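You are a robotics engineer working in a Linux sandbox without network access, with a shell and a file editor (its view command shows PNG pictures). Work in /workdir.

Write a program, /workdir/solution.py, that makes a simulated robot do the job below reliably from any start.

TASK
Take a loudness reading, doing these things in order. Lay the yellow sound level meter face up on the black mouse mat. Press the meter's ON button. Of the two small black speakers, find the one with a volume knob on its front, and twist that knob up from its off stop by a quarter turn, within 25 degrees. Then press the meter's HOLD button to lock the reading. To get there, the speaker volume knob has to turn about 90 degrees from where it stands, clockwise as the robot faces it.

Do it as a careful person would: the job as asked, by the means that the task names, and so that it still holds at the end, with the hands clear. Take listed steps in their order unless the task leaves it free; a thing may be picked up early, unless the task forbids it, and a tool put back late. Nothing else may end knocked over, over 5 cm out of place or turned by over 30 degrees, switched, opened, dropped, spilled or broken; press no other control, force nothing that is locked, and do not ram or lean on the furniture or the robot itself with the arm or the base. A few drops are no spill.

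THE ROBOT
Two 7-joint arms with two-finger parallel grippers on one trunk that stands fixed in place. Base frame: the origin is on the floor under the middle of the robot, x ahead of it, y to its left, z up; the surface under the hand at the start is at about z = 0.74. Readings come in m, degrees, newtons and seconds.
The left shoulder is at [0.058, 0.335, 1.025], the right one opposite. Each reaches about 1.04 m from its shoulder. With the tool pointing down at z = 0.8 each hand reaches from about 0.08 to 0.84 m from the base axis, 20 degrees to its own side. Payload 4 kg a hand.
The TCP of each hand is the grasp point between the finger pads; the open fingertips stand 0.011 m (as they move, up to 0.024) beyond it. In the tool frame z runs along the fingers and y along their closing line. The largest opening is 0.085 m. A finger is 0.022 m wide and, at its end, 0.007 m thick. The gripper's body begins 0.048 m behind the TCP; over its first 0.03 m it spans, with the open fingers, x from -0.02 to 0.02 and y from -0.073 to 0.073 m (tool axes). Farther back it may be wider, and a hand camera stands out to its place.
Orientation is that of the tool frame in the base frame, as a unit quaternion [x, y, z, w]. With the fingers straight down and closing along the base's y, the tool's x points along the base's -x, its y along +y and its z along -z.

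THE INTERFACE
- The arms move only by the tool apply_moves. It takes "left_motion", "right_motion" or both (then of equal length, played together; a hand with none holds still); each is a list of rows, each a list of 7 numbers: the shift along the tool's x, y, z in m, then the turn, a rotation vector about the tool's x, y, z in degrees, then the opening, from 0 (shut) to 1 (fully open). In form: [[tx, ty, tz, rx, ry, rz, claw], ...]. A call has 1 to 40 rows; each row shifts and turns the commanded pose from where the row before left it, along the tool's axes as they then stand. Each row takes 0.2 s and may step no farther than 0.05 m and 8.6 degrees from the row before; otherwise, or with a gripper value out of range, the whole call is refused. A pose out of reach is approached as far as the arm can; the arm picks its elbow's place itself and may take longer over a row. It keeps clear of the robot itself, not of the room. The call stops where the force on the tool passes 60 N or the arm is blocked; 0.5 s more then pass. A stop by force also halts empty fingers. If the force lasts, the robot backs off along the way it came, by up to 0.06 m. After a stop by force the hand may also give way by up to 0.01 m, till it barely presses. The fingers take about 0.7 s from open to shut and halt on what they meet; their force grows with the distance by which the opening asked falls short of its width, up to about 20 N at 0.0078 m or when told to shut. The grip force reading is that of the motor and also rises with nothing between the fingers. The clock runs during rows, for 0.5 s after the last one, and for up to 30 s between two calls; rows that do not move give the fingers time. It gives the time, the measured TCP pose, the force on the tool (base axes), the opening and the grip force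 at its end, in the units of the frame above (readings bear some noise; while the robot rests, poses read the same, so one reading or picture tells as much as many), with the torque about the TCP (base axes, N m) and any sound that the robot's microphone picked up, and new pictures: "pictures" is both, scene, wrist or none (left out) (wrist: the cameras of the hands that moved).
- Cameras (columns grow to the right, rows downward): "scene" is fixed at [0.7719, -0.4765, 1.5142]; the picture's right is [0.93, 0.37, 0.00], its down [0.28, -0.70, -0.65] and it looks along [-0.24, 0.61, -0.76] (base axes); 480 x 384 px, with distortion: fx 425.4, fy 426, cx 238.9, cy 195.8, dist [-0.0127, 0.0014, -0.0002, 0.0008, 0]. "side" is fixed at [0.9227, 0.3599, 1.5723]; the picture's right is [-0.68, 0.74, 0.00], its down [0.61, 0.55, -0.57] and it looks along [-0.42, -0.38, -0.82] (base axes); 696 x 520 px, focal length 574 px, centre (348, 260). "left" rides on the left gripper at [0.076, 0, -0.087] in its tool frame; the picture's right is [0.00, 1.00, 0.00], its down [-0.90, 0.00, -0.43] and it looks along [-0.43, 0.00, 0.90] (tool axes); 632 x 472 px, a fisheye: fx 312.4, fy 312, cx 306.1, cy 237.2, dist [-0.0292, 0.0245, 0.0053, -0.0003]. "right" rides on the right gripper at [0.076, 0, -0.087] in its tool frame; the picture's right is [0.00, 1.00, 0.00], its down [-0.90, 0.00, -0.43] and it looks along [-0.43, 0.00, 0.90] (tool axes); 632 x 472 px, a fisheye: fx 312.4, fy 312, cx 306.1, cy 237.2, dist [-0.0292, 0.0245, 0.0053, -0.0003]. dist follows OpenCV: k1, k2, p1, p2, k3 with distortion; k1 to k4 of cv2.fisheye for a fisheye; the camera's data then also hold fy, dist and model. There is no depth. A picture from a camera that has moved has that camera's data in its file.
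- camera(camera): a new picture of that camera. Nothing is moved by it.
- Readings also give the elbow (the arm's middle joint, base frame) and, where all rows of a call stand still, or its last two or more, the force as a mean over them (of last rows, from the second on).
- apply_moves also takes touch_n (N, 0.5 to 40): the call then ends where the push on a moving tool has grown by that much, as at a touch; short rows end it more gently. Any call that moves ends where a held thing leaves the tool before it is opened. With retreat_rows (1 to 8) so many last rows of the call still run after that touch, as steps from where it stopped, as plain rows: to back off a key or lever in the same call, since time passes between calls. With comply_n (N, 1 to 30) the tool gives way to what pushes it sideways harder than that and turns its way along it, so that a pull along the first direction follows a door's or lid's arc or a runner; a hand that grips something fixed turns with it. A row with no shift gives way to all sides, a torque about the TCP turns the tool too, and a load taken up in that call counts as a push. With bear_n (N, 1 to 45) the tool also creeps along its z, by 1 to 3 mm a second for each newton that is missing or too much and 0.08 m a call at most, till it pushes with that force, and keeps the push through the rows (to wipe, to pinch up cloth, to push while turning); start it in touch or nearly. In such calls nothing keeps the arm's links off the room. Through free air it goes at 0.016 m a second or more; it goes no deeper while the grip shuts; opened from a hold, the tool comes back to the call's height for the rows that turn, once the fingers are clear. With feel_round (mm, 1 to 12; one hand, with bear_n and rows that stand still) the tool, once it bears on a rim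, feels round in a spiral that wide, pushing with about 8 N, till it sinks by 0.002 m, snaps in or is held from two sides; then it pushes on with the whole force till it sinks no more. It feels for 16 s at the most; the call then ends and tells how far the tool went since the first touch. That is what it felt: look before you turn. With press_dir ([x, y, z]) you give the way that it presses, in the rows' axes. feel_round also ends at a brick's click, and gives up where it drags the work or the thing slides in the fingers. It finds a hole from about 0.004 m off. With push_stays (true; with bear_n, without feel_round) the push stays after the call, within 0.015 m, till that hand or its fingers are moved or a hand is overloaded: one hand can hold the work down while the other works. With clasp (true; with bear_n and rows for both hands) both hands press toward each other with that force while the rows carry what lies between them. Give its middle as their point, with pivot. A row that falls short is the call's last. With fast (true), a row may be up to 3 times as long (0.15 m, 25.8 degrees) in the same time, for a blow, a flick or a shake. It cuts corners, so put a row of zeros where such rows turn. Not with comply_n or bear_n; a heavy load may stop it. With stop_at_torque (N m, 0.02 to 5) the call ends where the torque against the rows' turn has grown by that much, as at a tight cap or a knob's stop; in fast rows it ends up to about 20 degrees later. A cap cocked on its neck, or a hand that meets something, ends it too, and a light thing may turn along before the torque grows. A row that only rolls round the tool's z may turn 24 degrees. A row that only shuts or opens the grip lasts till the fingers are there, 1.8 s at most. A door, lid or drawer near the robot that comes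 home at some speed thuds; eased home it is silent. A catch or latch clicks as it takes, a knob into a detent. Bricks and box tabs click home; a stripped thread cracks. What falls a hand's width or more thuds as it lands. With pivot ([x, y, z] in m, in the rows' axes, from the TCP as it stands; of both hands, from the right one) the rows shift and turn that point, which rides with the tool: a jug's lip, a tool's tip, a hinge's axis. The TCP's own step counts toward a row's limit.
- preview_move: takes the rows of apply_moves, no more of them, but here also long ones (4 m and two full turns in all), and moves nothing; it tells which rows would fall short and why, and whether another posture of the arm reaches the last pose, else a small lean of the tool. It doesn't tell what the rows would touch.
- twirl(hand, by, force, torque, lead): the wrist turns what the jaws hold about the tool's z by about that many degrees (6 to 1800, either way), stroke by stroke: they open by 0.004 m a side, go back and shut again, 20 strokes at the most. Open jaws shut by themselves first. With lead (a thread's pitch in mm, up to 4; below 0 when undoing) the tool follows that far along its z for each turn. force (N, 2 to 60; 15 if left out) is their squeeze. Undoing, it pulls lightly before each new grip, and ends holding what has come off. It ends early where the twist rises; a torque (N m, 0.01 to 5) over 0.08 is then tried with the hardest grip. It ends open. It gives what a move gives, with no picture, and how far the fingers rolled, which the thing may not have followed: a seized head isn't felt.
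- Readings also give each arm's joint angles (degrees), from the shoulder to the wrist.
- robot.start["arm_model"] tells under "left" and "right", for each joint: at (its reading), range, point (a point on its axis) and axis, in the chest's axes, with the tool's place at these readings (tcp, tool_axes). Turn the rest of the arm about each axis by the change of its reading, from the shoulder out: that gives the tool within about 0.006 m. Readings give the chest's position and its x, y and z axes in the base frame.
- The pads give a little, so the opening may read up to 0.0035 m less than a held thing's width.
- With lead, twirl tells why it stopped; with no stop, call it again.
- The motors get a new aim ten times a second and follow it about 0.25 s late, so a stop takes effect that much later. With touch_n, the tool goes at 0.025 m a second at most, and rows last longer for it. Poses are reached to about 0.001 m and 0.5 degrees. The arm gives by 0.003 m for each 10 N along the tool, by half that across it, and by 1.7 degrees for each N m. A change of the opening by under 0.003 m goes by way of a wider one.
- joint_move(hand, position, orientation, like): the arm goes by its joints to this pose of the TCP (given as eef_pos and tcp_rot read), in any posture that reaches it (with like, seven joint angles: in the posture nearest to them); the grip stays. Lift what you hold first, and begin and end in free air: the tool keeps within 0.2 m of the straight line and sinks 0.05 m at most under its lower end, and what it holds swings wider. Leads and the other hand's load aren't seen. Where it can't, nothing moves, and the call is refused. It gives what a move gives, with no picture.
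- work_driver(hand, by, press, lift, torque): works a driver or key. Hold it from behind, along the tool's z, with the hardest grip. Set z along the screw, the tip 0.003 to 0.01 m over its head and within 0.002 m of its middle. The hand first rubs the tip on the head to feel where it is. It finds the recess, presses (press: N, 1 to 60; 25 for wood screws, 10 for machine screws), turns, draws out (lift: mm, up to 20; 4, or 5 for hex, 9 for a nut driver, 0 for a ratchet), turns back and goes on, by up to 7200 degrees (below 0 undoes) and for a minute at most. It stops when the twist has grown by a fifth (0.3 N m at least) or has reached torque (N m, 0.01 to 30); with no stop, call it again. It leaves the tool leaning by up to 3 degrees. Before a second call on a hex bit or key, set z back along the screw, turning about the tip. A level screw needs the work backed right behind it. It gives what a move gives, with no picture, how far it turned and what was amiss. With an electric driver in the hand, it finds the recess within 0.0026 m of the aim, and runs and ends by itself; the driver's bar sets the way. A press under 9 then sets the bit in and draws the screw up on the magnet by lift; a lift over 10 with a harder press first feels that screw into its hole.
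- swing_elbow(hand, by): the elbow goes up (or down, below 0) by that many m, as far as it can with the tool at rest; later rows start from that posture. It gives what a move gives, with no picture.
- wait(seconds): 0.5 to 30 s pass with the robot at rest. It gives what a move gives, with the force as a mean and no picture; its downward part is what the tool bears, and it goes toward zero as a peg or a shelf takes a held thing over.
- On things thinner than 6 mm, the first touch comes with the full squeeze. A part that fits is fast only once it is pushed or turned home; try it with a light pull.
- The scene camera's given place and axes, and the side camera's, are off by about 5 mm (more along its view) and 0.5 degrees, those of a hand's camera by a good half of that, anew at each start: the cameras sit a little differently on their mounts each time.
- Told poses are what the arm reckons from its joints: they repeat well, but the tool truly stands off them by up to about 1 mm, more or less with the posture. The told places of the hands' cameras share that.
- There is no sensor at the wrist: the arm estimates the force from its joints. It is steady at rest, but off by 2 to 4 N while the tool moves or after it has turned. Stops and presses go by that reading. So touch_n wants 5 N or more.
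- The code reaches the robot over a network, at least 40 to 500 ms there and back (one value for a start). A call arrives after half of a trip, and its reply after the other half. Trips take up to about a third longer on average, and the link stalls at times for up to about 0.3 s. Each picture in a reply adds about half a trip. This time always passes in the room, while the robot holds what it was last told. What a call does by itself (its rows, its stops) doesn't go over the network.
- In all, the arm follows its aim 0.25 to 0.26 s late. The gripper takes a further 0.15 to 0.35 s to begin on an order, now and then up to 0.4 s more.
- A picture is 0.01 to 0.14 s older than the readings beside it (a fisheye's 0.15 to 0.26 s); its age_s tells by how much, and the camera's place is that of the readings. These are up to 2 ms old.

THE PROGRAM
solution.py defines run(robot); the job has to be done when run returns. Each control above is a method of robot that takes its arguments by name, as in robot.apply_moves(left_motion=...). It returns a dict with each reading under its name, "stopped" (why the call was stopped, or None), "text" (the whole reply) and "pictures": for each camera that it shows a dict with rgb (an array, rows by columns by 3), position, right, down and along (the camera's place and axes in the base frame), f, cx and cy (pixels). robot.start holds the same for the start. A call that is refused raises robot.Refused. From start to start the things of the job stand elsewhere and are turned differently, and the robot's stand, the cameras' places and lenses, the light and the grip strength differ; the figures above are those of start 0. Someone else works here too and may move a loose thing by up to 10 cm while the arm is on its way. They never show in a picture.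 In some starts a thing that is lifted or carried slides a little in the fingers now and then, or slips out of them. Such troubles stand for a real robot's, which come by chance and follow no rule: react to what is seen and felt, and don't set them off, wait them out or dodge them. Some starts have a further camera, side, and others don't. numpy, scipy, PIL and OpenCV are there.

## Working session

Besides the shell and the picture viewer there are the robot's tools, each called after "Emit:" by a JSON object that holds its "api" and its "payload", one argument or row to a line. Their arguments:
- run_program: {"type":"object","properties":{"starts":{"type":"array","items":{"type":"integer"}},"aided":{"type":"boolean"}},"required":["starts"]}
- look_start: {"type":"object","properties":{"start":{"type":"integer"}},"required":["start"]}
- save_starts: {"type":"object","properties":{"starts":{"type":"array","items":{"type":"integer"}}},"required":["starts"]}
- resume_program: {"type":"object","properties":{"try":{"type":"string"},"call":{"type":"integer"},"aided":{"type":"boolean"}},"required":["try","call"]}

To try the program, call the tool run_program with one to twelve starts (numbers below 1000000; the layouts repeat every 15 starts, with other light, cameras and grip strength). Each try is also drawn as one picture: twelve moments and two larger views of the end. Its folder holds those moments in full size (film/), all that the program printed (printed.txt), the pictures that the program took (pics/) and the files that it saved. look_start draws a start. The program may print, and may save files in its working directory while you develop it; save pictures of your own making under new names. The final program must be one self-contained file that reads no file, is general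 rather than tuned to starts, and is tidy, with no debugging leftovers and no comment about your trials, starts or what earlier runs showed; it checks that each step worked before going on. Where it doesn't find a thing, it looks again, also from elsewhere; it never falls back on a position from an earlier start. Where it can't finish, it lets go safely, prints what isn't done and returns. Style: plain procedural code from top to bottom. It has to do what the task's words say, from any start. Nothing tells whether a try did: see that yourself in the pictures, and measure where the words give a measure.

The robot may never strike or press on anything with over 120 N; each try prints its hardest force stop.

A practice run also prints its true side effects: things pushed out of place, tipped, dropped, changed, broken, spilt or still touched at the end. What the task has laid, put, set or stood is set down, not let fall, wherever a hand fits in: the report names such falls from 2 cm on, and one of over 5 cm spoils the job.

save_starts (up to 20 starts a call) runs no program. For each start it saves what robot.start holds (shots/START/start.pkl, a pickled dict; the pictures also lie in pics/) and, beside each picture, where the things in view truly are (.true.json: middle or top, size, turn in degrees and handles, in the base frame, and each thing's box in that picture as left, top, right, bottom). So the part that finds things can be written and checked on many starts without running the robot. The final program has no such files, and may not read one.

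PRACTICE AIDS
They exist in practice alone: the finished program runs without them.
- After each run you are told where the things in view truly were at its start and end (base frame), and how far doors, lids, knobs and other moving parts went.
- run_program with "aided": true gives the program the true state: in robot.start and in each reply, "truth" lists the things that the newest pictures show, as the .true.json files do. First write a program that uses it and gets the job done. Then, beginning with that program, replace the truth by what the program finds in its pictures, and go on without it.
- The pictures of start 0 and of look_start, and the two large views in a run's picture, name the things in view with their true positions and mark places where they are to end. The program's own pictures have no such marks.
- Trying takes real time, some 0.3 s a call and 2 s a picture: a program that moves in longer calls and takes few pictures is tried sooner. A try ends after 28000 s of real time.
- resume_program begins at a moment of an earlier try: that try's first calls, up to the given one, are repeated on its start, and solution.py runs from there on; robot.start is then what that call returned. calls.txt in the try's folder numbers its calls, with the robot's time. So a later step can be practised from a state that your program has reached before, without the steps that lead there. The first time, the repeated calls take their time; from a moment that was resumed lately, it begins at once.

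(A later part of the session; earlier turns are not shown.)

Emit:
{"api": "run_program", "payload": {
  "starts": [16,22,17,18,19,24]
}}

```text
start 16: the program ran to its end; ended at 176 s after 90 calls; force stops 0; side effects: none; picture: runs/014_start16/film.png
truly, at the start (base frame, m): sound level meter middle [0.306, -0.153, 0.754], turned 2.0 degrees; mouse mat middle [0.74, -0.069, 0.743], turned 175.0 degrees; meter power button middle [0.308, -0.197, 0.769], slid to -0.0 (shut 0.0, open 0.001); speaker volume knob middle [0.973, 0.002, 0.782], turned to 0.0 degrees (shut 0.0, open 270.0); meter hold button middle [0.307, -0.169, 0.769], slid to -0.0 (shut 0.0, open 0.001); computer mouse middle [0.4, -0.4, 0.759], turned -90.0 degrees; blue usb stick middle [0.565, -0.225, 0.744], turned 10.0 degrees; player volume knob middle [0.68, -0.306, 0.759], turned to 200.0 degrees (shut 0.0, open 270.0); play button middle [0.684, -0.278, 0.755], slid to -0.0 (shut 0.0, open 0.001); keyboard middle [0.615, 0.4, 0.753], turned -88.0 degrees; earbud cord middle [0.79, 0.154, 0.743]; music player middle [0.71, -0.29, 0.747], turned -90.0 degrees; right earbud middle [0.805, 0.104, 0.752], turned -90.0 degrees; player lead mini plug middle [0.764, -0.274, 0.747], turned -90.0 degrees; left earbud middle [0.852, 0.202, 0.753], turned -90.0 degrees; earbud cord middle [0.849, 0.152, 0.744]
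truly, at the end (base frame, m): sound level meter middle [0.677, -0.078, 0.758], turned -5.0 degrees; mouse mat middle [0.741, -0.069, 0.743], turned 175.0 degrees; meter power button middle [0.673, -0.122, 0.773], slid to -0.0 (shut 0.0, open 0.001); speaker volume knob middle [0.973, 0.003, 0.782], turned to 91.7 degrees (shut 0.0, open 270.0); meter hold button middle [0.676, -0.094, 0.773], slid to -0.0 (shut 0.0, open 0.001); computer mouse middle [0.4, -0.4, 0.759], turned -90.0 degrees; blue usb stick middle [0.565, -0.225, 0.744], turned 10.0 degrees; play button middle [0.684, -0.278, 0.755], slid to -0.0 (shut 0.0, open 0.001); player volume knob middle [0.68, -0.306, 0.759], turned to 200.0 degrees (shut 0.0, open 270.0); music player middle [0.71, -0.29, 0.747], turned -90.0 degrees; player lead mini plug middle [0.764, -0.274, 0.747], turned -90.0 degrees; right earbud middle [0.805, 0.104, 0.752], turned -90.0 degrees; yellow patch lead middle [0.707, -0.493, 0.743]; earbud cord middle [0.79, 0.154, 0.743]; player lead middle [0.87, -0.176, 0.742]; cord clip middle [0.823, 0.154, 0.744], turned -93.0 degrees
truly, parts that move: meter power button slides from 0 (shut) to 1 (open) mm: -0 at the start, -0 to -0 on the way, -0 at the end; speaker volume knob turns from 0 (shut) to 270 (open) degrees: 0 at the start, 0 to 91.7 on the way, 91.7 at the end; meter hold button slides from 0 (shut) to 1 (open) mm: -0 at the start, -0 to -0 on the way, -0 at the end; player volume knob turns from 0 (shut) to 270 (open) degrees: 200 at the start, 200 to 200 on the way, 200 at the end; play button slides from 0 (shut) to 1 (open) mm: -0 at the start, -0 to -0 on the way, -0 at the end; lamp button slides from 0 (shut) to 1 (open) mm: -0 at the start, -0 to -0 on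 the way, -0 at the end; fourth mixer level knob turns from 0 (shut) to 270 (open) degrees: 145 at the start, 145 to 145 on the way, 145 at the end; third mixer level knob turns from 0 (shut) to 270 (open) degrees: 268 at the start, 268 to 268 on the way, 268 at the end
Done: lay the meter on the mat.
Done: press ON.
Done: turn the speaker's knob up a quarter turn.
Done: press HOLD.
heard: ['click, click', 'click, click', 'click, click', 'click, click, click, click', 'click, click, click, click'] stops: 4 meter looks: 8 knob looks: 4

start 22: the program ran to its end; ended at 205 s after 98 calls; force stops 0; side effects: none; picture: runs/014_start22/film.png
truly, at the start (base frame, m): sound level meter middle [0.376, -0.119, 0.754], turned 72.0 degrees; mouse mat middle [0.738, -0.018, 0.743], turned -1.0 degrees; meter power button middle [0.418, -0.133, 0.769], slid to -0.0 (shut 0.0, open 0.001); speaker volume knob middle [0.973, 0.052, 0.782], turned to 0.0 degrees (shut 0.0, open 270.0); meter hold button middle [0.391, -0.124, 0.769], slid to -0.0 (shut 0.0, open 0.001); computer mouse middle [0.4, -0.35, 0.759], turned -90.0 degrees; blue usb stick middle [0.565, -0.175, 0.744], turned 10.0 degrees; player volume knob middle [0.68, -0.256, 0.759], turned to 200.0 degrees (shut 0.0, open 270.0); play button middle [0.684, -0.228, 0.755], slid to -0.0 (shut 0.0, open 0.001); music player middle [0.71, -0.24, 0.747], turned -90.0 degrees; keyboard middle [0.615, 0.45, 0.753], turned -88.0 degrees; earbud cord middle [0.79, 0.204, 0.743]; right earbud middle [0.805, 0.154, 0.752], turned -90.0 degrees; player lead mini plug middle [0.764, -0.224, 0.747], turned -90.0 degrees; yellow patch lead middle [0.707, -0.443, 0.743]; charging plug middle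 [0.801, -0.275, 0.743], turned 95.0 degrees
truly, at the end (base frame, m): sound level meter middle [0.714, -0.044, 0.758], turned -1.0 degrees; mouse mat middle [0.74, -0.02, 0.743], turned -1.0 degrees; meter power button middle [0.713, -0.089, 0.773], slid to -0.0 (shut 0.0, open 0.001); speaker volume knob middle [0.974, 0.054, 0.782], turned to 91.9 degrees (shut 0.0, open 270.0); meter hold button middle [0.713, -0.061, 0.773], slid to -0.0 (shut 0.0, open 0.001); computer mouse middle [0.4, -0.35, 0.759], turned -90.0 degrees; blue usb stick middle [0.565, -0.175, 0.744], turned 10.0 degrees; play button middle [0.684, -0.228, 0.755], slid to -0.0 (shut 0.0, open 0.001); player volume knob middle [0.68, -0.256, 0.759], turned to 200.0 degrees (shut 0.0, open 270.0); music player middle [0.71, -0.24, 0.747], turned -90.0 degrees; player lead mini plug middle [0.764, -0.224, 0.747], turned -90.0 degrees; right earbud middle [0.805, 0.154, 0.752], turned -90.0 degrees; earbud cord middle [0.79, 0.204, 0.743]; yellow patch lead middle [0.707, -0.443, 0.743]; player lead middle [0.871, -0.126, 0.742]; cord clip middle [0.823, 0.204, 0.744], turned -93.0 degrees
truly, parts that move: meter power button slides from 0 (shut) to 1 (open) mm: -0 at the start, -0 to 1.2 on the way, -0 at the end; speaker volume knob turns from 0 (shut) to 270 (open) degrees: 0 at the start, 0 to 92 on the way, 91.9 at the end; meter hold button slides from 0 (shut) to 1 (open) mm: -0 at the start, -0 to 0.7 on the way, -0 at the end; player volume knob turns from 0 (shut) to 270 (open) degrees: 200 at the start, 200 to 200 on the way, 200 at the end; play button slides from 0 (shut) to 1 (open) mm: -0 at the start, -0 to -0 on the way, -0 at the end; lamp button slides from 0 (shut) to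 1 (open) mm: -0 at the start, -0 to -0 on the way, -0 at the end; lamp arm turns from 0 (shut) to 70 (open) degrees: 0 at the start, 0 to 0 on the way, 0 at the end; fourth mixer level knob turns from 0 (shut) to 270 (open) degrees: 145 at the start, 145 to 145 on the way, 145 at the end
Done: lay the meter on the mat.
Done: press ON.
Done: turn the speaker's knob up a quarter turn.
Done: press HOLD.
heard: ['click, click, click, click', 'click, click, click, click', 'click, click, click, click', 'click'] stops: 6 meter looks: 9 knob looks: 4

start 17: the program ran to its end; ended at 166 s after 87 calls; force stops 0; side effects: none; picture: runs/014_start17/film.png
truly, at the start (base frame, m): sound level meter middle [0.489, 0.012, 0.754], turned -96.0 degrees; mouse mat middle [0.711, 0.006, 0.741], turned -90.0 degrees; meter power button middle [0.445, 0.016, 0.769], slid to -0.0 (shut 0.0, open 0.001); speaker volume knob middle [0.973, 0.052, 0.782], turned to 0.0 degrees (shut 0.0, open 270.0); meter hold button middle [0.473, 0.013, 0.769], slid to -0.0 (shut 0.0, open 0.001); blue usb stick middle [0.565, -0.175, 0.744], turned 10.0 degrees; play button middle [0.684, -0.228, 0.755], slid to -0.0 (shut 0.0, open 0.001); player volume knob middle [0.68, -0.256, 0.759], turned to 200.0 degrees (shut 0.0, open 270.0); computer mouse middle [0.4, -0.35, 0.759], turned -90.0 degrees; music player middle [0.71, -0.24, 0.747], turned -90.0 degrees; player lead mini plug middle [0.764, -0.224, 0.747], turned -90.0 degrees; charging plug middle [0.801, -0.275, 0.743], turned 95.0 degrees; yellow patch lead middle [0.707, -0.443, 0.743]; keyboard middle [0.615, 0.45, 0.753], turned -88.0 degrees; player lead middle [0.87, -0.126, 0.742]; earbud cord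 middle [0.79, 0.204, 0.743]
truly, at the end (base frame, m): sound level meter middle [0.698, 0.006, 0.757], turned 180.0 degrees; mouse mat middle [0.711, 0.006, 0.741], turned -90.0 degrees; meter power button middle [0.699, 0.051, 0.772], slid to -0.0 (shut 0.0, open 0.001); speaker volume knob middle [0.972, 0.053, 0.782], turned to 90.0 degrees (shut 0.0, open 270.0); meter hold button middle [0.698, 0.023, 0.772], slid to -0.0 (shut 0.0, open 0.001); computer mouse middle [0.4, -0.35, 0.759], turned -90.0 degrees; blue usb stick middle [0.565, -0.175, 0.744], turned 10.0 degrees; play button middle [0.684, -0.228, 0.755], slid to -0.0 (shut 0.0, open 0.001); player volume knob middle [0.68, -0.256, 0.759], turned to 200.0 degrees (shut 0.0, open 270.0); right earbud middle [0.805, 0.154, 0.752], turned -90.0 degrees; music player middle [0.71, -0.24, 0.747], turned -90.0 degrees; yellow patch lead middle [0.707, -0.443, 0.743]; earbud cord middle [0.79, 0.204, 0.743]; player lead mini plug middle [0.764, -0.224, 0.747], turned -90.0 degrees; cord clip middle [0.823, 0.204, 0.744], turned -93.0 degrees; green patch lead middle [0.723, -0.575, 0.743]
truly, parts that move: meter power button slides from 0 (shut) to 1 (open) mm: -0 at the start, -0 to 1 on the way, -0 at the end; speaker volume knob turns from 0 (shut) to 270 (open) degrees: 0 at the start, 0 to 90 on the way, 90 at the end; meter hold button slides from 0 (shut) to 1 (open) mm: -0 at the start, -0 to 0.9 on the way, -0 at the end; play button slides from 0 (shut) to 1 (open) mm: -0 at the start, -0 to -0 on the way, -0 at the end; player volume knob turns from 0 (shut) to 270 (open) degrees: 200 at the start, 200 to 200 on the way, 200 at the end; earbud power button slides from 0 (shut) to 1 (open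) mm: -0 at the start, -0 to -0 on the way, -0 at the end; fourth mixer level knob turns from 0 (shut) to 270 (open) degrees: 145 at the start, 145 to 145 on the way, 145 at the end; lamp arm turns from 0 (shut) to 70 (open) degrees: 0 at the start, 0 to 0 on the way, 0 at the end
Done: lay the meter on the mat.
Done: press ON.
Done: turn the speaker's knob up a quarter turn.
Done: press HOLD.
heard: ['click', 'click, click', 'click'] stops: 4 meter looks: 8 knob looks: 4

start 18: the program ran to its end; ended at 173 s after 94 calls; force stops 0; side effects: none; picture: runs/014_start18/film.png
truly, at the start (base frame, m): sound level meter middle [0.46, 0.132, 0.754], turned -26.0 degrees; mouse mat middle [0.711, 0.006, 0.741], turned -90.0 degrees; meter power button middle [0.44, 0.092, 0.769], slid to -0.0 (shut 0.0, open 0.001); speaker volume knob middle [0.973, 0.052, 0.782], turned to 0.0 degrees (shut 0.0, open 270.0); meter hold button middle [0.453, 0.117, 0.769], slid to -0.0 (shut 0.0, open 0.001); keyboard middle [0.615, 0.45, 0.753], turned -88.0 degrees; blue usb stick middle [0.565, -0.175, 0.744], turned 10.0 degrees; computer mouse middle [0.4, -0.35, 0.759], turned -90.0 degrees; earbud cord middle [0.79, 0.204, 0.743]; play button middle [0.684, -0.228, 0.755], slid to -0.0 (shut 0.0, open 0.001); player volume knob middle [0.68, -0.256, 0.759], turned to 200.0 degrees (shut 0.0, open 270.0); right earbud middle [0.805, 0.154, 0.752], turned -90.0 degrees; left earbud middle [0.852, 0.252, 0.753], turned -90.0 degrees; music player middle [0.71, -0.24, 0.747], turned -90.0 degrees; earbud cord middle [0.849, 0.202, 0.744]
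truly, at the end (base frame, m): sound level meter middle [0.694, 0.0, 0.757], turned -1.0 degrees; mouse mat middle [0.711, 0.006, 0.741], turned -90.0 degrees; meter power button middle [0.693, -0.044, 0.772], slid to -0.0 (shut 0.0, open 0.001); speaker volume knob middle [0.974, 0.051, 0.782], turned to 92.7 degrees (shut 0.0, open 270.0); meter hold button middle [0.694, -0.016, 0.772], slid to -0.0 (shut 0.0, open 0.001); computer mouse middle [0.4, -0.35, 0.759], turned -90.0 degrees; blue usb stick middle [0.565, -0.175, 0.744], turned 10.0 degrees; play button middle [0.684, -0.228, 0.755], slid to -0.0 (shut 0.0, open 0.001); player volume knob middle [0.68, -0.256, 0.759], turned to 200.0 degrees (shut 0.0, open 270.0); music player middle [0.71, -0.24, 0.747], turned -90.0 degrees; right earbud middle [0.805, 0.154, 0.752], turned -90.0 degrees; yellow patch lead middle [0.707, -0.443, 0.743]; player lead mini plug middle [0.764, -0.224, 0.747], turned -90.0 degrees; earbud cord middle [0.79, 0.204, 0.743]; green patch lead middle [0.723, -0.575, 0.743]; cord clip middle [0.823, 0.204, 0.744], turned -93.0 degrees
truly, parts that move: meter power button slides from 0 (shut) to 1 (open) mm: -0 at the start, -0 to 1 on the way, -0 at the end; speaker volume knob turns from 0 (shut) to 270 (open) degrees: 0 at the start, 0 to 92.7 on the way, 92.7 at the end; meter hold button slides from 0 (shut) to 1 (open) mm: -0 at the start, -0 to 1 on the way, -0 at the end; play button slides from 0 (shut) to 1 (open) mm: -0 at the start, -0 to -0 on the way, -0 at the end; player volume knob turns from 0 (shut) to 270 (open) degrees: 200 at the start, 200 to 200 on the way, 200 at the end; lamp arm turns from 0 (shut) to 70 (open) degrees: 0 at the start, 0 to 0 on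 the way, 0 at the end; fourth mixer level knob turns from 0 (shut) to 270 (open) degrees: 145 at the start, 145 to 145 on the way, 145 at the end; third mixer level knob turns from 0 (shut) to 270 (open) degrees: 268 at the start, 268 to 268 on the way, 268 at the end
Done: lay the meter on the mat.
Done: press ON.
Done: turn the speaker's knob up a quarter turn.
Done: press HOLD.
heard: ['click', 'click'] stops: 3 meter looks: 9 knob looks: 4

start 19: the program ran to its end; ended at 181 s after 83 calls; force stops 0; side effects: none; picture: runs/014_start19/film.png
truly, at the start (base frame, m): sound level meter middle [0.339, -0.076, 0.754], turned -160.0 degrees; mouse mat middle [0.549, 0.061, 0.741], turned -82.0 degrees; meter power button middle [0.323, -0.034, 0.769], slid to -0.0 (shut 0.0, open 0.001); speaker volume knob middle [0.923, 0.052, 0.782], turned to 0.0 degrees (shut 0.0, open 270.0); meter hold button middle [0.333, -0.061, 0.769], slid to -0.0 (shut 0.0, open 0.001); blue usb stick middle [0.515, -0.175, 0.744], turned 10.0 degrees; keyboard middle [0.565, 0.45, 0.753], turned -88.0 degrees; play button middle [0.634, -0.228, 0.755], slid to -0.0 (shut 0.0, open 0.001); player volume knob middle [0.63, -0.256, 0.759], turned to 200.0 degrees (shut 0.0, open 270.0); earbud cord middle [0.74, 0.204, 0.743]; music player middle [0.66, -0.24, 0.747], turned -90.0 degrees; right earbud middle [0.755, 0.154, 0.752], turned -90.0 degrees; left earbud middle [0.802, 0.252, 0.753], turned -90.0 degrees; player lead mini plug middle [0.714, -0.224, 0.747], turned -90.0 degrees; earbud cord middle [0.799, 0.202, 0.744]; computer mouse middle [0.35, -0.35, 0.759], turned -90.0 degrees
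truly, at the end (base frame, m): sound level meter middle [0.533, 0.06, 0.757], turned -172.0 degrees; mouse mat middle [0.549, 0.061, 0.741], turned -82.0 degrees; meter power button middle [0.527, 0.103, 0.772], slid to -0.0 (shut 0.0, open 0.001); speaker volume knob middle [0.923, 0.054, 0.782], turned to 91.4 degrees (shut 0.0, open 270.0); meter hold button middle [0.531, 0.076, 0.772], slid to -0.0 (shut 0.0, open 0.001); computer mouse middle [0.35, -0.35, 0.759], turned -90.0 degrees; blue usb stick middle [0.515, -0.175, 0.744], turned 10.0 degrees; yellow patch lead middle [0.657, -0.443, 0.743]; green patch lead middle [0.673, -0.575, 0.743]; player volume knob middle [0.63, -0.256, 0.759], turned to 200.0 degrees (shut 0.0, open 270.0); play button middle [0.634, -0.228, 0.755], slid to -0.0 (shut 0.0, open 0.001); left plug of the green patch lead middle [0.737, -0.534, 0.745], turned -108.0 degrees; right earbud middle [0.755, 0.154, 0.752], turned -90.0 degrees; right plug of the yellow patch lead middle [0.747, -0.472, 0.745], turned -100.0 degrees; earbud cord middle [0.74, 0.204, 0.743]; music player middle [0.66, -0.24, 0.747], turned -90.0 degrees
truly, parts that move: meter power button slides from 0 (shut) to 1 (open) mm: -0 at the start, -0 to 1 on the way, -0 at the end; speaker volume knob turns from 0 (shut) to 270 (open) degrees: 0 at the start, 0 to 91.4 on the way, 91.4 at the end; meter hold button slides from 0 (shut) to 1 (open) mm: -0 at the start, -0 to 0.9 on the way, -0 at the end; play button slides from 0 (shut) to 1 (open) mm: -0 at the start, -0 to -0 on the way, -0 at the end; player volume knob turns from 0 (shut) to 270 (open) degrees: 200 at the start, 200 to 200 on the way, 200 at the end; earbud power button slides from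 0 (shut) to 1 (open) mm: -0 at the start, -0 to -0 on the way, -0 at the end; lamp arm turns from 0 (shut) to 70 (open) degrees: 0 at the start, 0 to 0 on the way, 0 at the end; fourth mixer level knob turns from 0 (shut) to 270 (open) degrees: 145 at the start, 145 to 145 on the way, 145 at the end
Done: lay the meter on the mat.
Done: press ON.
Done: turn the speaker's knob up a quarter turn.
Done: press HOLD.
heard: ['click', 'click'] stops: 3 meter looks: 7 knob looks: 4

start 24: the program ran to its end; ended at 180 s after 88 calls; force stops 0; side effects: none; picture: runs/014_start24/film.png
truly, at the start (base frame, m): sound level meter middle [0.506, 0.002, 0.754], turned 6.0 degrees; mouse mat middle [0.661, -0.044, 0.741], turned -90.0 degrees; meter power button middle [0.51, -0.042, 0.769], slid to -0.0 (shut 0.0, open 0.001); speaker volume knob middle [0.923, 0.002, 0.782], turned to 0.0 degrees (shut 0.0, open 270.0); meter hold button middle [0.507, -0.014, 0.769], slid to -0.0 (shut 0.0, open 0.001); player volume knob middle [0.63, -0.306, 0.759], turned to 200.0 degrees (shut 0.0, open 270.0); play button middle [0.634, -0.278, 0.755], slid to -0.0 (shut 0.0, open 0.001); blue usb stick middle [0.515, -0.225, 0.744], turned 10.0 degrees; music player middle [0.66, -0.29, 0.747], turned -90.0 degrees; player lead mini plug middle [0.714, -0.274, 0.747], turned -90.0 degrees; charging plug middle [0.751, -0.324, 0.743], turned 95.0 degrees; yellow patch lead middle [0.657, -0.493, 0.743]; computer mouse middle [0.35, -0.4, 0.759], turned -90.0 degrees; player lead middle [0.82, -0.176, 0.742]; left plug of the yellow patch lead middle [0.772, -0.463, 0.745], turned -78.0 degrees; charging lead middle [0.833, -0.354, 0.743]
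truly, at the end (base frame, m): sound level meter middle [0.645, -0.047, 0.757], turned 0.0 degrees; mouse mat middle [0.661, -0.044, 0.741], turned -90.0 degrees; meter power button middle [0.645, -0.091, 0.772], slid to -0.0 (shut 0.0, open 0.001); speaker volume knob middle [0.923, 0.003, 0.782], turned to 90.9 degrees (shut 0.0, open 270.0); meter hold button middle [0.645, -0.063, 0.772], slid to -0.0 (shut 0.0, open 0.001); computer mouse middle [0.35, -0.4, 0.759], turned -90.0 degrees; blue usb stick middle [0.515, -0.225, 0.744], turned 10.0 degrees; yellow patch lead middle [0.657, -0.493, 0.743]; play button middle [0.634, -0.278, 0.755], slid to -0.0 (shut 0.0, open 0.001); player volume knob middle [0.63, -0.306, 0.759], turned to 200.0 degrees (shut 0.0, open 270.0); right earbud middle [0.755, 0.105, 0.752], turned -90.0 degrees; music player middle [0.66, -0.29, 0.747], turned -90.0 degrees; green patch lead middle [0.673, -0.625, 0.743]; earbud cord middle [0.74, 0.154, 0.743]; player lead mini plug middle [0.714, -0.274, 0.747], turned -90.0 degrees; cord clip middle [0.772, 0.154, 0.744], turned -93.0 degrees
truly, parts that move: meter power button slides from 0 (shut) to 1 (open) mm: -0 at the start, -0 to 0.9 on the way, -0 at the end; speaker volume knob turns from 0 (shut) to 270 (open) degrees: 0 at the start, 0 to 91 on the way, 90.9 at the end; meter hold button slides from 0 (shut) to 1 (open) mm: -0 at the start, -0 to 1 on the way, -0 at the end; player volume knob turns from 0 (shut) to 270 (open) degrees: 200 at the start, 200 to 200 on the way, 200 at the end; play button slides from 0 (shut) to 1 (open) mm: -0 at the start, -0 to -0 on the way, -0 at the end; earbud power button slides from 0 (shut) to 1 (open) mm: -0 at the start,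 -0 to -0 on the way, -0 at the end; lamp arm turns from 0 (shut) to 70 (open) degrees: 0 at the start, 0 to 0 on the way, 0 at the end; monitor power button slides from 0 (shut) to 1 (open) mm: -0 at the start, -0 to -0 on the way, -0 at the end
Done: lay the meter on the mat.
Done: press ON.
Done: turn the speaker's knob up a quarter turn.
Done: press HOLD.
heard: ['click', 'click', 'click'] stops: 5 meter looks: 8 knob looks: 4
```

```bash
cd /workdir && for s in 16 17 24; do echo == $s; awk '/Done: lay/,/Done: press ON/' runs/014_start$s/log.txt | sed 's/the force on the tool.*//; s/q=.*\] \[/[/' | grep -v "w=0.0852" | cut -c1-170;  awk '/Done: turn/,/Done: press HOLD/' runs/014_start$s/log.txt | grep -E "heard|stopped|display" | sed 's/the force on the tool.*//; s/q=.*\] \[/[/' | cut -c1-170; done
```

```text
== 16
Done: lay the meter on the mat.
   t=73.1 l [0.6542, -0.0867, 0.8494] off 0.8mm 0.4 w=0.0853 g=0.1 F=[0.2, 0.0, -1.6] q=[51, 56, 23, 60, -6, 49, -37] 
   meter (array([ 0.6786, -0.0875,  0.7695]), 86.0986593035338) 0.923368330612302
   display OFF 1.011511 0.8531120631051349
   t=76.4 l [0.654, -0.0867, 0.8498] off 0.4mm 0.1 w=0.0 g=21.6 F=[0.3, 0.8, -1.2] q=[51, 56, 23, 60, -6, 49, -37] 
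   t=77.6 l [0.6776, -0.1089, 0.8113] off 1.0mm 0.3 w=0.0 g=22.2 F=[-2.8, -0.7, -0.1] q=[49, 64, 22, 50, -7, 51, -38] 
   t=80.5 l [0.6786, -0.1104, 0.7992] off 13.2mm 0.4 w=0.0 g=19.5 F=[2.0, 0.4, -1.0] ['heard: click, click', 'stopped in row 11 (left hand): 
   t=81.7 l [0.6776, -0.1093, 0.849] off 1.8mm 0.5 w=0.0 g=21.8 F=[2.2, 0.8, -1.9] ['heard: click, click']
   t=83.8 l [0.6778, -0.11, 0.8497] off 1.0mm 0.0 w=0.0853 g=0.0 F=[1.3, 0.6, -2.0] q=[49, 61, 23, 48, -6, 55, -38] 
   t=85.8 l [0.655, -0.0864, 0.8497] off 1.8mm 0.2 w=0.0853 g=0.0 F=[2.1, -0.3, -1.6] q=[50, 56, 23, 59, -6, 49, -37] 
   meter (array([ 0.6788, -0.0875,  0.7695]), 86.00233825508202) 0.9267551580607434
   display number 0.66743493 0.2525059539962846
Done: press ON.
   display number 0.77957505 0.3536375971620998
   t=154.7 l [0.6784, -0.082, 0.7979] off 11.8mm 0.4 w=0.0 g=16.9 F=[-0.2, 1.1, 2.3] ['heard: click, click', 'stopped in row 11 (left hand): 
   display number 1.1402702 0.20292599728973612
   t=166.7 l [0.6784, -0.0948, 0.7992] off 13.1mm 0.1 w=0.0 g=19.9 F=[0.8, -1.1, -0.3] ['heard: click, click, click, click', 'stopped in row 11 (left hand): 
   t=167.9 l [0.6784, -0.0943, 0.8503] off 0.6mm 0.0 w=0.0 g=24.2 F=[-0.4, -0.5, 0.0] ['heard: click, click, click, click']
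   display HOLD 0.07197549 0.14871200548299215
== 17
Done: lay the meter on the mat.
   t=65.0 l [0.6726, 0.0316, 0.8498] off 1.4mm 0.5 w=0.0851 g=0.0 F=[0.8, -0.8, 0.7] q=[35, 48, 7, 76, 13, 36, -41] 
   meter (array([0.6974, 0.0297, 0.7695]), -90.10760515923997) 0.9347955336124291
   display OFF 1.0327536 0.8318848293185398
   t=68.7 l [0.6722, 0.0313, 0.8502] off 0.6mm 0.1 w=0.0 g=32.8 F=[0.7, -0.3, 0.6] q=[35, 48, 7, 76, 13, 36, -41] 
   t=69.8 l [0.6975, 0.0513, 0.812] off 0.6mm 0.2 w=0.0 g=33.3 F=[-0.9, -0.8, 1.0] q=[31, 52, 6, 75, 13, 32, -38] 
   t=72.7 l [0.6983, 0.0507, 0.7985] off 12.5mm 0.2 w=0.0 g=30.9 F=[-0.9, -0.2, 1.8] ['heard: click', 'stopped in row 11 (left hand): 
   t=73.9 l [0.6974, 0.0521, 0.8498] off 1.7mm 0.0 w=0.0 g=32.9 F=[0.2, -0.5, -1.4] q=[31, 49, 5, 74, 12, 37, -37] 
   t=75.8 l [0.6974, 0.052, 0.8499] off 0.1mm 0.0 w=0.0851 g=0.2 F=[0.4, -0.7, -1.0] q=[31, 49, 5, 74, 12, 37, -37] 
   t=77.0 l [0.6724, 0.0292, 0.8499] off 0.6mm 0.5 w=0.0851 g=0.0 F=[0.4, 0.6, -0.5] q=[36, 48, 7, 77, 13, 35, -41] 
   meter (array([0.698 , 0.0295, 0.7695]), -90.11742626555927) 0.9348861850827671
   display number 1.3565339 0.18801799988410178
Done: press ON.
   display number 1.3146816 0.1915676925616477
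   t=144.1 l [0.6981, 0.024, 0.7988] off 12.7mm 0.3 w=0.0 g=31.2 F=[1.4, -0.2, 0.5] ['heard: click, click', 'stopped in row 13 (left hand): 
   display number 0.9101048 0.15268409049462447
   t=156.3 l [0.6983, 0.0225, 0.7987] off 12.6mm 0.3 w=0.0 g=30.8 F=[0.1, 0.3, 2.5] ['heard: click', 'stopped in row 12 (left hand): 
   display HOLD 0.062487878 0.12752239016578934
== 24
Done: lay the meter on the mat.
   meter (array([ 0.6455, -0.0689,  0.7695]), 90.32291225903336) 0.9009444619247439
   display OFF 1.0383325 0.8668290883085253
   t=77.9 l [0.6211, -0.0678, 0.8504] off 0.8mm 0.0 w=0.0 g=27.6 F=[0.0, 1.0, -0.6] q=[44, 51, 7, 66, 10, 48, -46] 
   t=79.2 l [0.6474, -0.091, 0.8114] off 0.6mm 0.3 w=0.0 g=28.4 F=[1.6, 1.4, 0.7] q=[44, 59, 7, 57, 9, 50, -46] 
   t=82.0 l [0.6475, -0.0915, 0.7992] off 13.2mm 0.3 w=0.0 g=25.2 F=[-1.7, 0.1, 2.3] ['heard: click', 'stopped in row 11 (left hand): 
   t=83.3 l [0.6475, -0.0908, 0.8496] off 0.8mm 0.1 w=0.0 g=27.9 F=[-2.3, 0.4, -0.6] q=[43, 56, 6, 56, 9, 54, -45] 
   meter (array([ 0.6452, -0.0687,  0.7695]), 90.37345198619356) 0.9115761382829678
   display number 0.81601095 0.3646455867363739
Done: press ON.
   display number 1.2136357 0.2612792474128278
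   t=157.4 l [0.6482, -0.0634, 0.7992] off 13.2mm 0.1 w=0.0 g=24.9 F=[-0.1, -0.1, 0.7] ['heard: click', 'stopped in row 12 (left hand): 
   display number 1.0257648 0.3167258430800554
   t=169.3 l [0.648, -0.0639, 0.7992] off 13.2mm 0.3 w=0.0 g=24.5 F=[0.2, -0.2, 2.8] ['heard: click', 'stopped in row 11 (left hand): 
   display HOLD 0.0684439 0.1471522680740182
```

```bash
cd /workdir && for s in 18 24; do echo == $s; awk '1;/Done: lay/{exit}' runs/014_start$s/log.txt | sed 's/the force on the tool.*//; s/q=.*\] \[/[/' | cut -c1-150; done; grep -h -E "knob|speaker " runs/014*/log.txt | cut -c1-120
```

```text
== 18
   mount left [ 77.    1.6 -89.5] 0.8412698412698413
   t=5.2 r [0.4, -0.4804, 0.9803] off 0.5mm 0.2 w=0.0853 g=0.1 F=[1.1, 0.6, -0.2] q=[-33, 13, -11, 104, 3, 62, 156] 
   t=11.9 l [0.548, 0.0079, 0.9799] off 0.1mm 0.2 w=0.0853 g=0.0 F=[-1.3, -3.5, 2.1] q=[43, 30, 6, 83, 12, 53, -45] 
   t=13.0 l [0.5479, 0.008, 0.9802] off 0.3mm 0.0 w=0.0853 g=0.2 F=[-1.1, -3.5, 2.1] q=[43, 30, 6, 83, 12, 53, -45] 
   mount left [ 77.    1.5 -89.4] 0.8571428571428571
   mat (array([0.708, 0.004, 0.743]), 89.99999999999999) 0.8862067461013794
   mount left [ 77.    1.5 -89.4] 0.8571428571428571
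   t=31.3 l [0.4521, 0.0984, 0.948] off 0.2mm 0.3 w=0.0853 g=0.1 F=[-0.3, -2.6, 1.7] q=[6, 28, -16, 94, -14, 62, 103] 
   t=32.4 l [0.4521, 0.0984, 0.948] off 0.0mm 0.0 w=0.0853 g=0.1 F=[-0.7, -2.5, 1.7] q=[6, 28, -16, 94, -14, 62, 103] 
   t=33.8 l [0.4512, 0.0981, 0.8776] off 0.9mm 0.2 w=0.0853 g=0.1 F=[-0.3, -2.1, 2.5] q=[6, 34, -16, 99, -14, 52, 106] 
   mount left [ 76.8   1.6 -89.3] 1.0
   meter (array([0.4496, 0.1113, 0.7695]), 63.419962661506865) 0.9404790662668118
   t=36.6 l [0.4498, 0.1115, 0.8236] off 0.7mm 0.1 w=0.0853 g=0.1 F=[-0.2, -3.3, 1.8] q=[5, 39, -16, 103, -15, 43, 110] 
   meter (array([0.4041, 0.0718, 0.7695]), 64.18597185635414) 0.9454277052574777
   t=39.4 l [0.4499, 0.1106, 0.9198] off 0.9mm 0.1 w=0.0853 g=0.0 F=[0.5, -1.8, 1.3] q=[5, 30, -16, 97, -14, 58, 105] 
   t=42.3 l [0.4198, 0.111, 0.9599] off 0.4mm 0.2 w=0.0853 g=0.0 F=[0.3, -3.1, 1.4] q=[4, 23, -17, 99, -15, 62, 104] 
   t=43.5 l [0.3825, 0.0523, 0.9482] off 0.3mm 0.2 w=0.0853 g=0.1 F=[0.4, -2.3, 1.7] q=[14, 22, -16, 103, -17, 56, 96] 
   t=44.6 l [0.3826, 0.0523, 0.9481] off 0.1mm 0.1 w=0.0853 g=0.2 F=[0.4, -2.2, 1.9] q=[14, 22, -16, 103, -17, 56, 96] 
   t=46.0 l [0.382, 0.0521, 0.8778] off 0.4mm 0.3 w=0.0853 g=0.1 F=[-1.4, -4.0, 2.7] q=[14, 29, -17, 109, -17, 43, 100] 
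   meter (array([0.3819, 0.0527, 0.7695]), 64.14299233792693) 0.9737646655972151
   t=48.5 l [0.3818, 0.0525, 0.8226] off 0.4mm 0.1 w=0.0853 g=0.0 F=[-0.6, -1.5, 3.8] q=[13, 36, -18, 112, -17, 34, 102] 
   meter (array([0.3817, 0.0523, 0.7695]), 64.17165978371187) 0.9690091464861442
   t=51.4 l [0.3824, 0.0519, 0.7932] off 0.8mm 0.6 w=0.0853 g=0.1 F=[-1.2, -1.8, 2.6] q=[15, 39, -17, 112, -18, 31, 104] 
   meter (array([0.3817, 0.0527, 0.7695]), 64.22102226898544) 0.9697371226491166
   t=54.5 l [0.3815, 0.0534, 0.7679] off 0.8mm 0.5 w=0.0853 g=0.1 F=[0.7, -0.3, 0.1] q=[14, 43, -18, 114, -18, 26, 105] 
   t=56.3 l [0.3815, 0.0534, 0.7681] off 0.2mm 0.0 w=0.0519 g=31.7 F=[0.6, -0.9, 0.9] q=[14, 43, -18, 114, -18, 26, 105] 
   t=57.9 l [0.3817, 0.0533, 0.8032] off 0.2mm 0.0 w=0.0519 g=32.0 F=[0.4, -0.4, -2.5] q=[14, 38, -18, 113, -18, 31, 103] 
   t=61.8 l [0.6923, -0.0219, 0.8026] off 1.1mm 0.5 w=0.0519 g=31.5 F=[0.0, -2.1, -2.3] q=[20, 66, -3, 45, -18, 64, 76] 
   mat (array([0.708, 0.004, 0.743]), 89.99999999999999, 0.04822403862695018) 0.6993243098258972
   t=68.3 l [0.6931, -0.0213, 0.7712] off 7.3mm 0.3 w=0.0519 g=32.0 F=[0.1, 0.4, 1.5] ['stopped in row 20 (left hand): 
   t=70.1 l [0.6932, -0.0213, 0.7712] off 0.1mm 0.0 w=0.0853 g=0.1 F=[0.2, 0.4, 1.1] q=[20, 68, -3, 45, -18, 61, 77] 
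   t=71.5 l [0.6925, -0.0216, 0.8398] off 0.8mm 0.0 w=0.0853 g=0.1 F=[0.9, 0.3, 0.3] q=[20, 63, -3, 42, -17, 68, 74] 
   t=73.2 l [0.6631, -0.0216, 0.9604] off 0.7mm 0.0 w=0.0853 g=0.1 F=[0.1, 0.6, 0.4] q=[21, 53, -3, 41, -16, 78, 70] 
   t=79.7 l [0.5477, 0.0042, 0.9798] off 0.4mm 0.3 w=0.0853 g=0.0 F=[0.7, -1.7, -0.1] q=[45, 30, 8, 82, 10, 53, -44] 
   t=80.9 l [0.5479, 0.0042, 0.9797] off 0.2mm 0.2 w=0.0853 g=0.0 F=[0.5, -1.4, 0.1] q=[45, 30, 8, 82, 10, 53, -44] 
   mat (array([0.712, 0.004, 0.743]), 89.99999999999999) 0.8559596538543701
   on mat [ 0.6934 -0.0221  0.7695] 0.04755439603297326
Done: lay the meter on the mat.
== 24
   mount left [ 75.3   2.6 -86.7] 0.7142857142857143
   t=6.9 r [0.4004, -0.4806, 0.9801] off 0.7mm 0.3 w=0.0852 g=0.0 F=[-0.1, 0.7, 1.2] q=[-29, 13, -6, 105, 1, 62, 158] 
   t=17.7 l [0.5042, -0.0444, 0.9803] off 0.5mm 0.4 w=0.0852 g=0.0 F=[2.4, 1.5, 2.7] q=[53, 30, 9, 82, 12, 55, -52] 
   t=19.0 l [0.5042, -0.0444, 0.9804] off 0.1mm 0.0 w=0.0852 g=0.1 F=[2.1, 1.9, 2.7] q=[53, 30, 9, 82, 12, 55, -52] 
   mount left [ 75.1   2.7 -86.5] 0.9841269841269841
   mat (array([ 0.66 , -0.044,  0.743]), 89.99999999999999) 0.9185295104980469
   t=28.9 l [0.5091, -0.0206, 0.9476] off 0.4mm 0.2 w=0.0852 g=0.0 F=[1.7, 0.5, 1.2] q=[21, 33, -14, 85, -11, 51, 58] 
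   t=30.2 l [0.5092, -0.0205, 0.9477] off 0.2mm 0.1 w=0.0852 g=0.1 F=[1.7, 0.3, 1.4] q=[21, 33, -14, 85, -11, 51, 58] 
   t=31.6 l [0.5089, -0.0208, 0.878] off 0.2mm 0.1 w=0.0852 g=0.0 F=[0.5, 1.1, 3.0] q=[21, 38, -13, 91, -12, 41, 62] 
   meter (array([ 0.5093, -0.0211,  0.7695]), 96.35964500057403) 0.9423733786096987
   t=34.2 l [0.5092, -0.0207, 0.8238] off 0.9mm 0.2 w=0.0852 g=0.0 F=[1.6, 1.5, 1.6] q=[21, 43, -14, 93, -12, 33, 64] 
   meter (array([ 0.509 , -0.0207,  0.7695]), 96.2518372211879) 0.9308239989628628
   t=37.2 l [0.5091, -0.0208, 0.7925] off 0.5mm 0.2 w=0.0852 g=0.0 F=[2.3, 0.6, 2.4] q=[20, 46, -14, 94, -12, 29, 65] 
   meter (array([ 0.5084, -0.0205,  0.7695]), 96.17336187806693) 0.9140003676558996
   t=40.6 l [0.5084, -0.0206, 0.7681] off 0.1mm 0.3 w=0.0852 g=0.0 F=[-0.5, 0.8, -1.3] q=[20, 49, -14, 94, -12, 27, 65] 
   t=42.9 l [0.5085, -0.0206, 0.7682] off 0.1mm 0.0 w=0.052 g=31.7 F=[-0.4, 0.8, -1.1] q=[20, 49, -14, 94, -12, 27, 65] 
   t=44.5 l [0.5088, -0.0207, 0.8031] off 0.3mm 0.0 w=0.052 g=31.7 F=[-1.1, 0.8, -3.0] q=[20, 45, -14, 94, -12, 31, 64] 
   t=47.0 l [0.6447, -0.0694, 0.8024] off 0.8mm 0.3 w=0.052 g=31.7 F=[-1.9, 2.9, -2.1] q=[22, 62, -13, 53, -7, 56, 66] 
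   mat (array([ 0.664, -0.044,  0.743]), 89.99999999999999, 0.048928105726646604) 0.7668731808662415
   t=54.0 l [0.6455, -0.0691, 0.7733] off 9.3mm 0.5 w=0.052 g=31.9 F=[1.2, -0.8, 0.6] ['stopped in row 20 (left hand): 
   t=55.5 l [0.645, -0.069, 0.7733] off 9.3mm 0.2 w=0.052 g=31.8 F=[-1.3, 0.1, 0.6] ['stopped in row 4 (left hand): 
   t=57.3 l [0.645, -0.0689, 0.7731] off 0.2mm 0.4 w=0.0852 g=0.2 F=[-2.0, 0.0, -0.8] q=[22, 64, -12, 54, -9, 54, 68] 
   t=58.9 l [0.6451, -0.0683, 0.8401] off 0.6mm 0.0 w=0.0852 g=0.2 F=[-1.1, -0.4, -0.9] q=[22, 60, -12, 51, -8, 60, 66] 
   t=60.8 l [0.6152, -0.0686, 0.9608] off 0.9mm 0.0 w=0.0852 g=0.2 F=[-0.8, 0.1, -0.4] q=[23, 50, -12, 50, -8, 71, 62] 
   t=67.4 l [0.5001, -0.044, 0.98] off 0.1mm 0.2 w=0.0852 g=0.0 F=[0.3, -0.4, 0.6] q=[53, 30, 8, 82, 13, 55, -52] 
   t=68.7 l [0.5002, -0.044, 0.9798] off 0.2mm 0.0 w=0.0852 g=0.1 F=[0.5, -0.3, 1.0] q=[53, 30, 8, 82, 13, 55, -52] 
   mat (array([ 0.66 , -0.044,  0.743]), 89.99999999999999) 0.9064276218414307
   on mat [ 0.6459 -0.0682  0.7695] 0.048186533364445436
Done: lay the meter on the mat.
   speaker [0.9733 0.0078 0.781 ] 0.7860186 [0.9657 0.0081 0.7859] -1.7198921234873978 0.8214862236522732
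   knob [0.9684 0.0041 0.7835] 0.1 0.86 -139.26637488020327 [44.3  2.7 35.9]
   knob [0.9694 0.0033 0.7837] 0.0 0.85 -141.88493524245098 [51.9  1.4 38.5]
   knob [0.9696 0.0039 0.7834] 1.5 0.85 -97.70744573495449 [51.   1.5 38.6]
   knob [0.9692 0.0039 0.7827] 1.7 0.85 -50.23493628035982 [48.7  2.  39.2]
Done: turn the speaker's knob up a quarter turn.
   speaker [0.9738 0.0537 0.781 ] 0.77938414 [0.9588 0.0541 0.7909] -3.122367500635349 0.8367014490695365
   knob [0.9675 0.0528 0.7846] -1.5 0.86 -140.75825701899873 [43.1  1.3 40.8]
   knob [0.9689 0.0525 0.7839] -0.7 0.85 -140.3695177088032 [45.2  1.8 38. ]
   knob [0.9692 0.0523 0.7834] -0.6 0.85 -99.74123700590667 [53.1  2.1 40.5]
   knob [0.9687 0.0524 0.7832] -0.2 0.85 -52.20778879894624 [47.4  1.4 42.1]
Done: turn the speaker's knob up a quarter turn.
   speaker [0.9714 0.0527 0.783 ] 0.7857482 [0.9612 0.0527 0.7894] -1.9369405766839947 0.8405046902838061
   knob [0.9676 0.0521 0.7843] -0.3 0.86 -140.69246802487635 [47.5  2.1 46.7]
   knob [0.9692 0.0519 0.784 ] -0.2 0.85 -140.5568075733845 [48.   1.5 42.3]
   knob [0.9697 0.0506 0.7836] 0.9 0.85 -99.30234564111862 [54.7  2.9 45.5]
   knob [0.9701 0.05   0.7837] 2.3 0.85 -48.180137958210594 [55.1  1.  41.4]
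Done: turn the speaker's knob up a quarter turn.
   speaker [0.9278 0.0526 0.779 ] 0.7599897 [0.9107 0.0531 0.791 ] -2.3390157293548413 0.841101467527159
   knob [0.9175 0.0526 0.7852] -1.3 0.86 -140.07093028704105 [42.   1.1 44.2]
   knob [0.9185 0.0526 0.7839] -0.9 0.85 -140.05620715858913 [44.7  0.4 42.3]
   knob [0.9192 0.0534 0.784 ] -0.7 0.85 -98.0175071526287 [41.  1. 41.]
   knob [0.9185 0.0536 0.7839] 0.0 0.85 -49.11643551859157 [45.4  0.5 43.9]
Done: turn the speaker's knob up a quarter turn.
   speaker [0.9782 0.0548 0.7751] 0.80164135 [0.9629 0.0543 0.7855] -1.907129260721348 0.8347331908610139
   knob [0.9681 0.0532 0.783 ] -0.2 0.85 -140.04160225525897 [40.5  1.8 37.6]
   knob [0.9692 0.0528 0.7827] -0.4 0.85 -141.45832357537495 [48.9  0.6 40.4]
   knob [0.9695 0.0537 0.7826] 1.0 0.85 -99.47274251152658 [50.5  1.9 37.2]
   knob [0.97   0.0545 0.7829] 1.0 0.85 -50.821842541364674 [47.5  0.9 36.5]
Done: turn the speaker's knob up a quarter turn.
   speaker [0.9144 0.0034 0.7889] 0.7789672 [0.9138 0.0036 0.7902] 0.023721381476235592 0.8540351532217104
   knob [0.9182 0.0022 0.7863] -0.1 0.86 -140.6005708228045 [53.   4.7 46.6]
   knob [0.9187 0.0018 0.785 ] 0.1 0.85 -141.48677709242588 [44.   1.6 38.5]
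   knob [0.9187 0.0018 0.7848] -0.0 0.85 -98.91641209633366 [47.9  2.1 44.3]
   knob [0.9188 0.0021 0.7846] 1.1 0.85 -49.5644840729629 [46.7  1.2 40.5]
Done: turn the speaker's knob up a quarter turn.
```

```bash
cd /workdir && awk '/Done: turn/,/Done: press HOLD/' runs/014_start16/log.txt | sed 's/the force on the tool.*//; s/q=.*\] \[/[/' | cut -c1-150 | sed -n 6,24p; awk '/Done: turn/,/Done: press HOLD/' runs/014_start24/log.txt | sed 's/the force on the tool.*//; s/q=.*\] \[/[/' | cut -c1-150 | sed -n 6,24p; ls runs/014_start24/pics/*left.png | tail -5; python3 - <<'E'
import cv2, numpy as np,glob
ims=[cv2.imread(f)[100:330,150:470] for s in (24,16) for f in sorted(glob.glob(f'/workdir/runs/014_start{s}/pics/*left.png'))[-4:-1]]
cv2.imwrite('/workdir/v/a.png',cv2.resize(np.vstack([np.hstack(ims[:3]),np.hstack(ims[3:])]),None,fx=1.4,fy=1.4))
E
```

```text
   on mat [ 0.6784 -0.0866  0.7695] 0.024318508017680443
   t=147.6 l [0.6533, -0.0867, 0.8492] off 0.8mm 0.4 w=0.0853 g=0.0 F=[-1.4, 1.1, -1.2] q=[51, 56, 24, 60, -7, 48, -37] 
   meter (array([ 0.6779, -0.0877,  0.7695]), 85.95895223504473) 0.929252240066672
   display number 0.77957505 0.3536375971620998
   t=150.8 l [0.6532, -0.0866, 0.8496] off 0.4mm 0.0 w=0.0 g=16.2 F=[-1.1, 1.1, -1.0] q=[51, 56, 24, 60, -7, 48, -37] 
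   t=152.0 l [0.6789, -0.0814, 0.8122] off 0.3mm 0.4 w=0.0 g=16.1 F=[-0.3, -0.1, -1.7] q=[48, 61, 22, 56, -8, 48, -35] 
   t=154.7 l [0.6784, -0.082, 0.7979] off 11.8mm 0.4 w=0.0 g=16.9 F=[-0.2, 1.1, 2.3] ['heard: click, click', 'stopped in row 11 (left hand): 
   t=155.9 l [0.6787, -0.0813, 0.8505] off 0.9mm 0.1 w=0.0 g=16.7 F=[0.2, -0.5, -0.2] q=[48, 58, 23, 54, -7, 52, -35] 
   t=157.9 l [0.6789, -0.0812, 0.8498] off 0.7mm 0.1 w=0.0853 g=0.0 F=[0.5, -0.5, -0.5] q=[48, 59, 23, 54, -7, 52, -35] 
   t=158.9 l [0.6529, -0.0884, 0.8503] off 0.8mm 0.5 w=0.0853 g=0.0 F=[0.1, 0.1, 0.5] q=[51, 56, 23, 60, -6, 49, -37] 
   meter (array([ 0.6768, -0.1004,  0.7695]), 85.46606696071944) 0.918795442361464
   display number 1.1402702 0.20292599728973612
   t=162.6 l [0.653, -0.0882, 0.8501] off 0.3mm 0.2 w=0.0 g=24.5 F=[-1.1, 0.6, 0.5] q=[51, 56, 23, 60, -6, 49, -37] 
   t=164.0 l [0.6771, -0.0943, 0.8115] off 1.0mm 0.1 w=0.0 g=24.4 F=[0.3, 1.3, 0.4] q=[49, 62, 22, 53, -7, 49, -37] 
   t=166.7 l [0.6784, -0.0948, 0.7992] off 13.1mm 0.1 w=0.0 g=19.9 F=[0.8, -1.1, -0.3] ['heard: click, click, click, click', 'stopped in row 11 (left 
   t=167.9 l [0.6784, -0.0943, 0.8503] off 0.6mm 0.0 w=0.0 g=24.2 F=[-0.4, -0.5, 0.0] ['heard: click, click, click, click']
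   t=170.1 l [0.6785, -0.0942, 0.85] off 0.3mm 0.0 w=0.0849 g=0.0 F=[0.6, -0.6, 0.6] q=[48, 60, 22, 51, -6, 54, -37] 
   t=171.0 l [0.6509, -0.1003, 0.8496] off 1.0mm 0.1 w=0.0849 g=0.0 F=[-0.8, -0.5, 0.2] q=[51, 57, 23, 57, -6, 51, -38] 
   meter (array([ 0.6752, -0.0999,  0.7695]), 85.48120910440096) 0.9196684420892255
   on mat [ 0.6467 -0.0679  0.7695] 0.047931412079944904
   t=149.5 l [0.6219, -0.0681, 0.8488] off 1.2mm 0.3 w=0.0848 g=0.1 F=[2.8, -1.6, 0.4] q=[44, 51, 6, 66, 10, 48, -46] 
   meter (array([ 0.6458, -0.069 ,  0.7695]), 90.38442900616026) 0.9015350016686818
   display number 1.2136357 0.2612792474128278
   t=152.9 l [0.6219, -0.0682, 0.8493] off 0.5mm 0.1 w=0.0 g=28.1 F=[2.3, -1.0, 0.7] q=[44, 51, 6, 66, 10, 48, -46] 
   t=154.3 l [0.6478, -0.0626, 0.8123] off 0.6mm 0.1 w=0.0 g=28.5 F=[1.1, -0.6, 0.5] q=[42, 56, 6, 63, 10, 46, -44] 
   t=157.4 l [0.6482, -0.0634, 0.7992] off 13.2mm 0.1 w=0.0 g=24.9 F=[-0.1, -0.1, 0.7] ['heard: click', 'stopped in row 12 (left hand): 
   t=158.6 l [0.6476, -0.0627, 0.8492] off 1.2mm 0.0 w=0.0 g=28.0 F=[0.6, -1.3, 0.4] q=[41, 54, 6, 61, 9, 50, -44] 
   t=160.7 l [0.6476, -0.0627, 0.8494] off 0.2mm 0.0 w=0.0852 g=0.0 F=[0.7, -1.3, 0.1] q=[41, 54, 6, 61, 9, 50, -44] 
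   t=161.7 l [0.6205, -0.0693, 0.8502] off 0.4mm 0.4 w=0.0852 g=0.1 F=[1.3, -1.2, -1.8] q=[44, 51, 7, 66, 10, 48, -47] 
   meter (array([ 0.6455, -0.0689,  0.7695]), 90.47200244098175) 0.9067334612657284
   display number 1.0257648 0.3167258430800554
   t=165.2 l [0.621, -0.069, 0.8503] off 0.6mm 0.0 w=0.0 g=27.9 F=[0.5, -1.1, -1.5] q=[44, 51, 7, 66, 10, 48, -47] 
   t=166.4 l [0.6474, -0.0629, 0.8116] off 0.4mm 0.4 w=0.0 g=27.9 F=[0.2, 0.4, -1.5] q=[42, 56, 6, 63, 10, 46, -44] 
   t=169.3 l [0.648, -0.0639, 0.7992] off 13.2mm 0.3 w=0.0 g=24.5 F=[0.2, -0.2, 2.8] ['heard: click', 'stopped in row 11 (left hand): 
   t=170.5 l [0.6477, -0.0634, 0.8496] off 0.7mm 0.1 w=0.0 g=28.0 F=[-1.4, -0.2, 1.0] q=[42, 54, 6, 61, 9, 51, -44] 
   t=172.8 l [0.6476, -0.0633, 0.8495] off 0.2mm 0.0 w=0.0852 g=0.1 F=[-1.0, -0.3, 0.8] q=[42, 54, 6, 61, 9, 51, -44] 
   t=173.8 l [0.62, -0.0684, 0.8496] off 0.8mm 0.2 w=0.0852 g=0.1 F=[-0.8, -0.4, 1.5] q=[44, 51, 7, 67, 10, 48, -46] 
   meter (array([ 0.6455, -0.069 ,  0.7695]), 90.4424371596024) 0.9171288430020278
runs/014_start24/pics/087_left.png
runs/014_start24/pics/089_left.png
runs/014_start24/pics/098_left.png
runs/014_start24/pics/106_left.png
runs/014_start24/pics/111_left.png
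```

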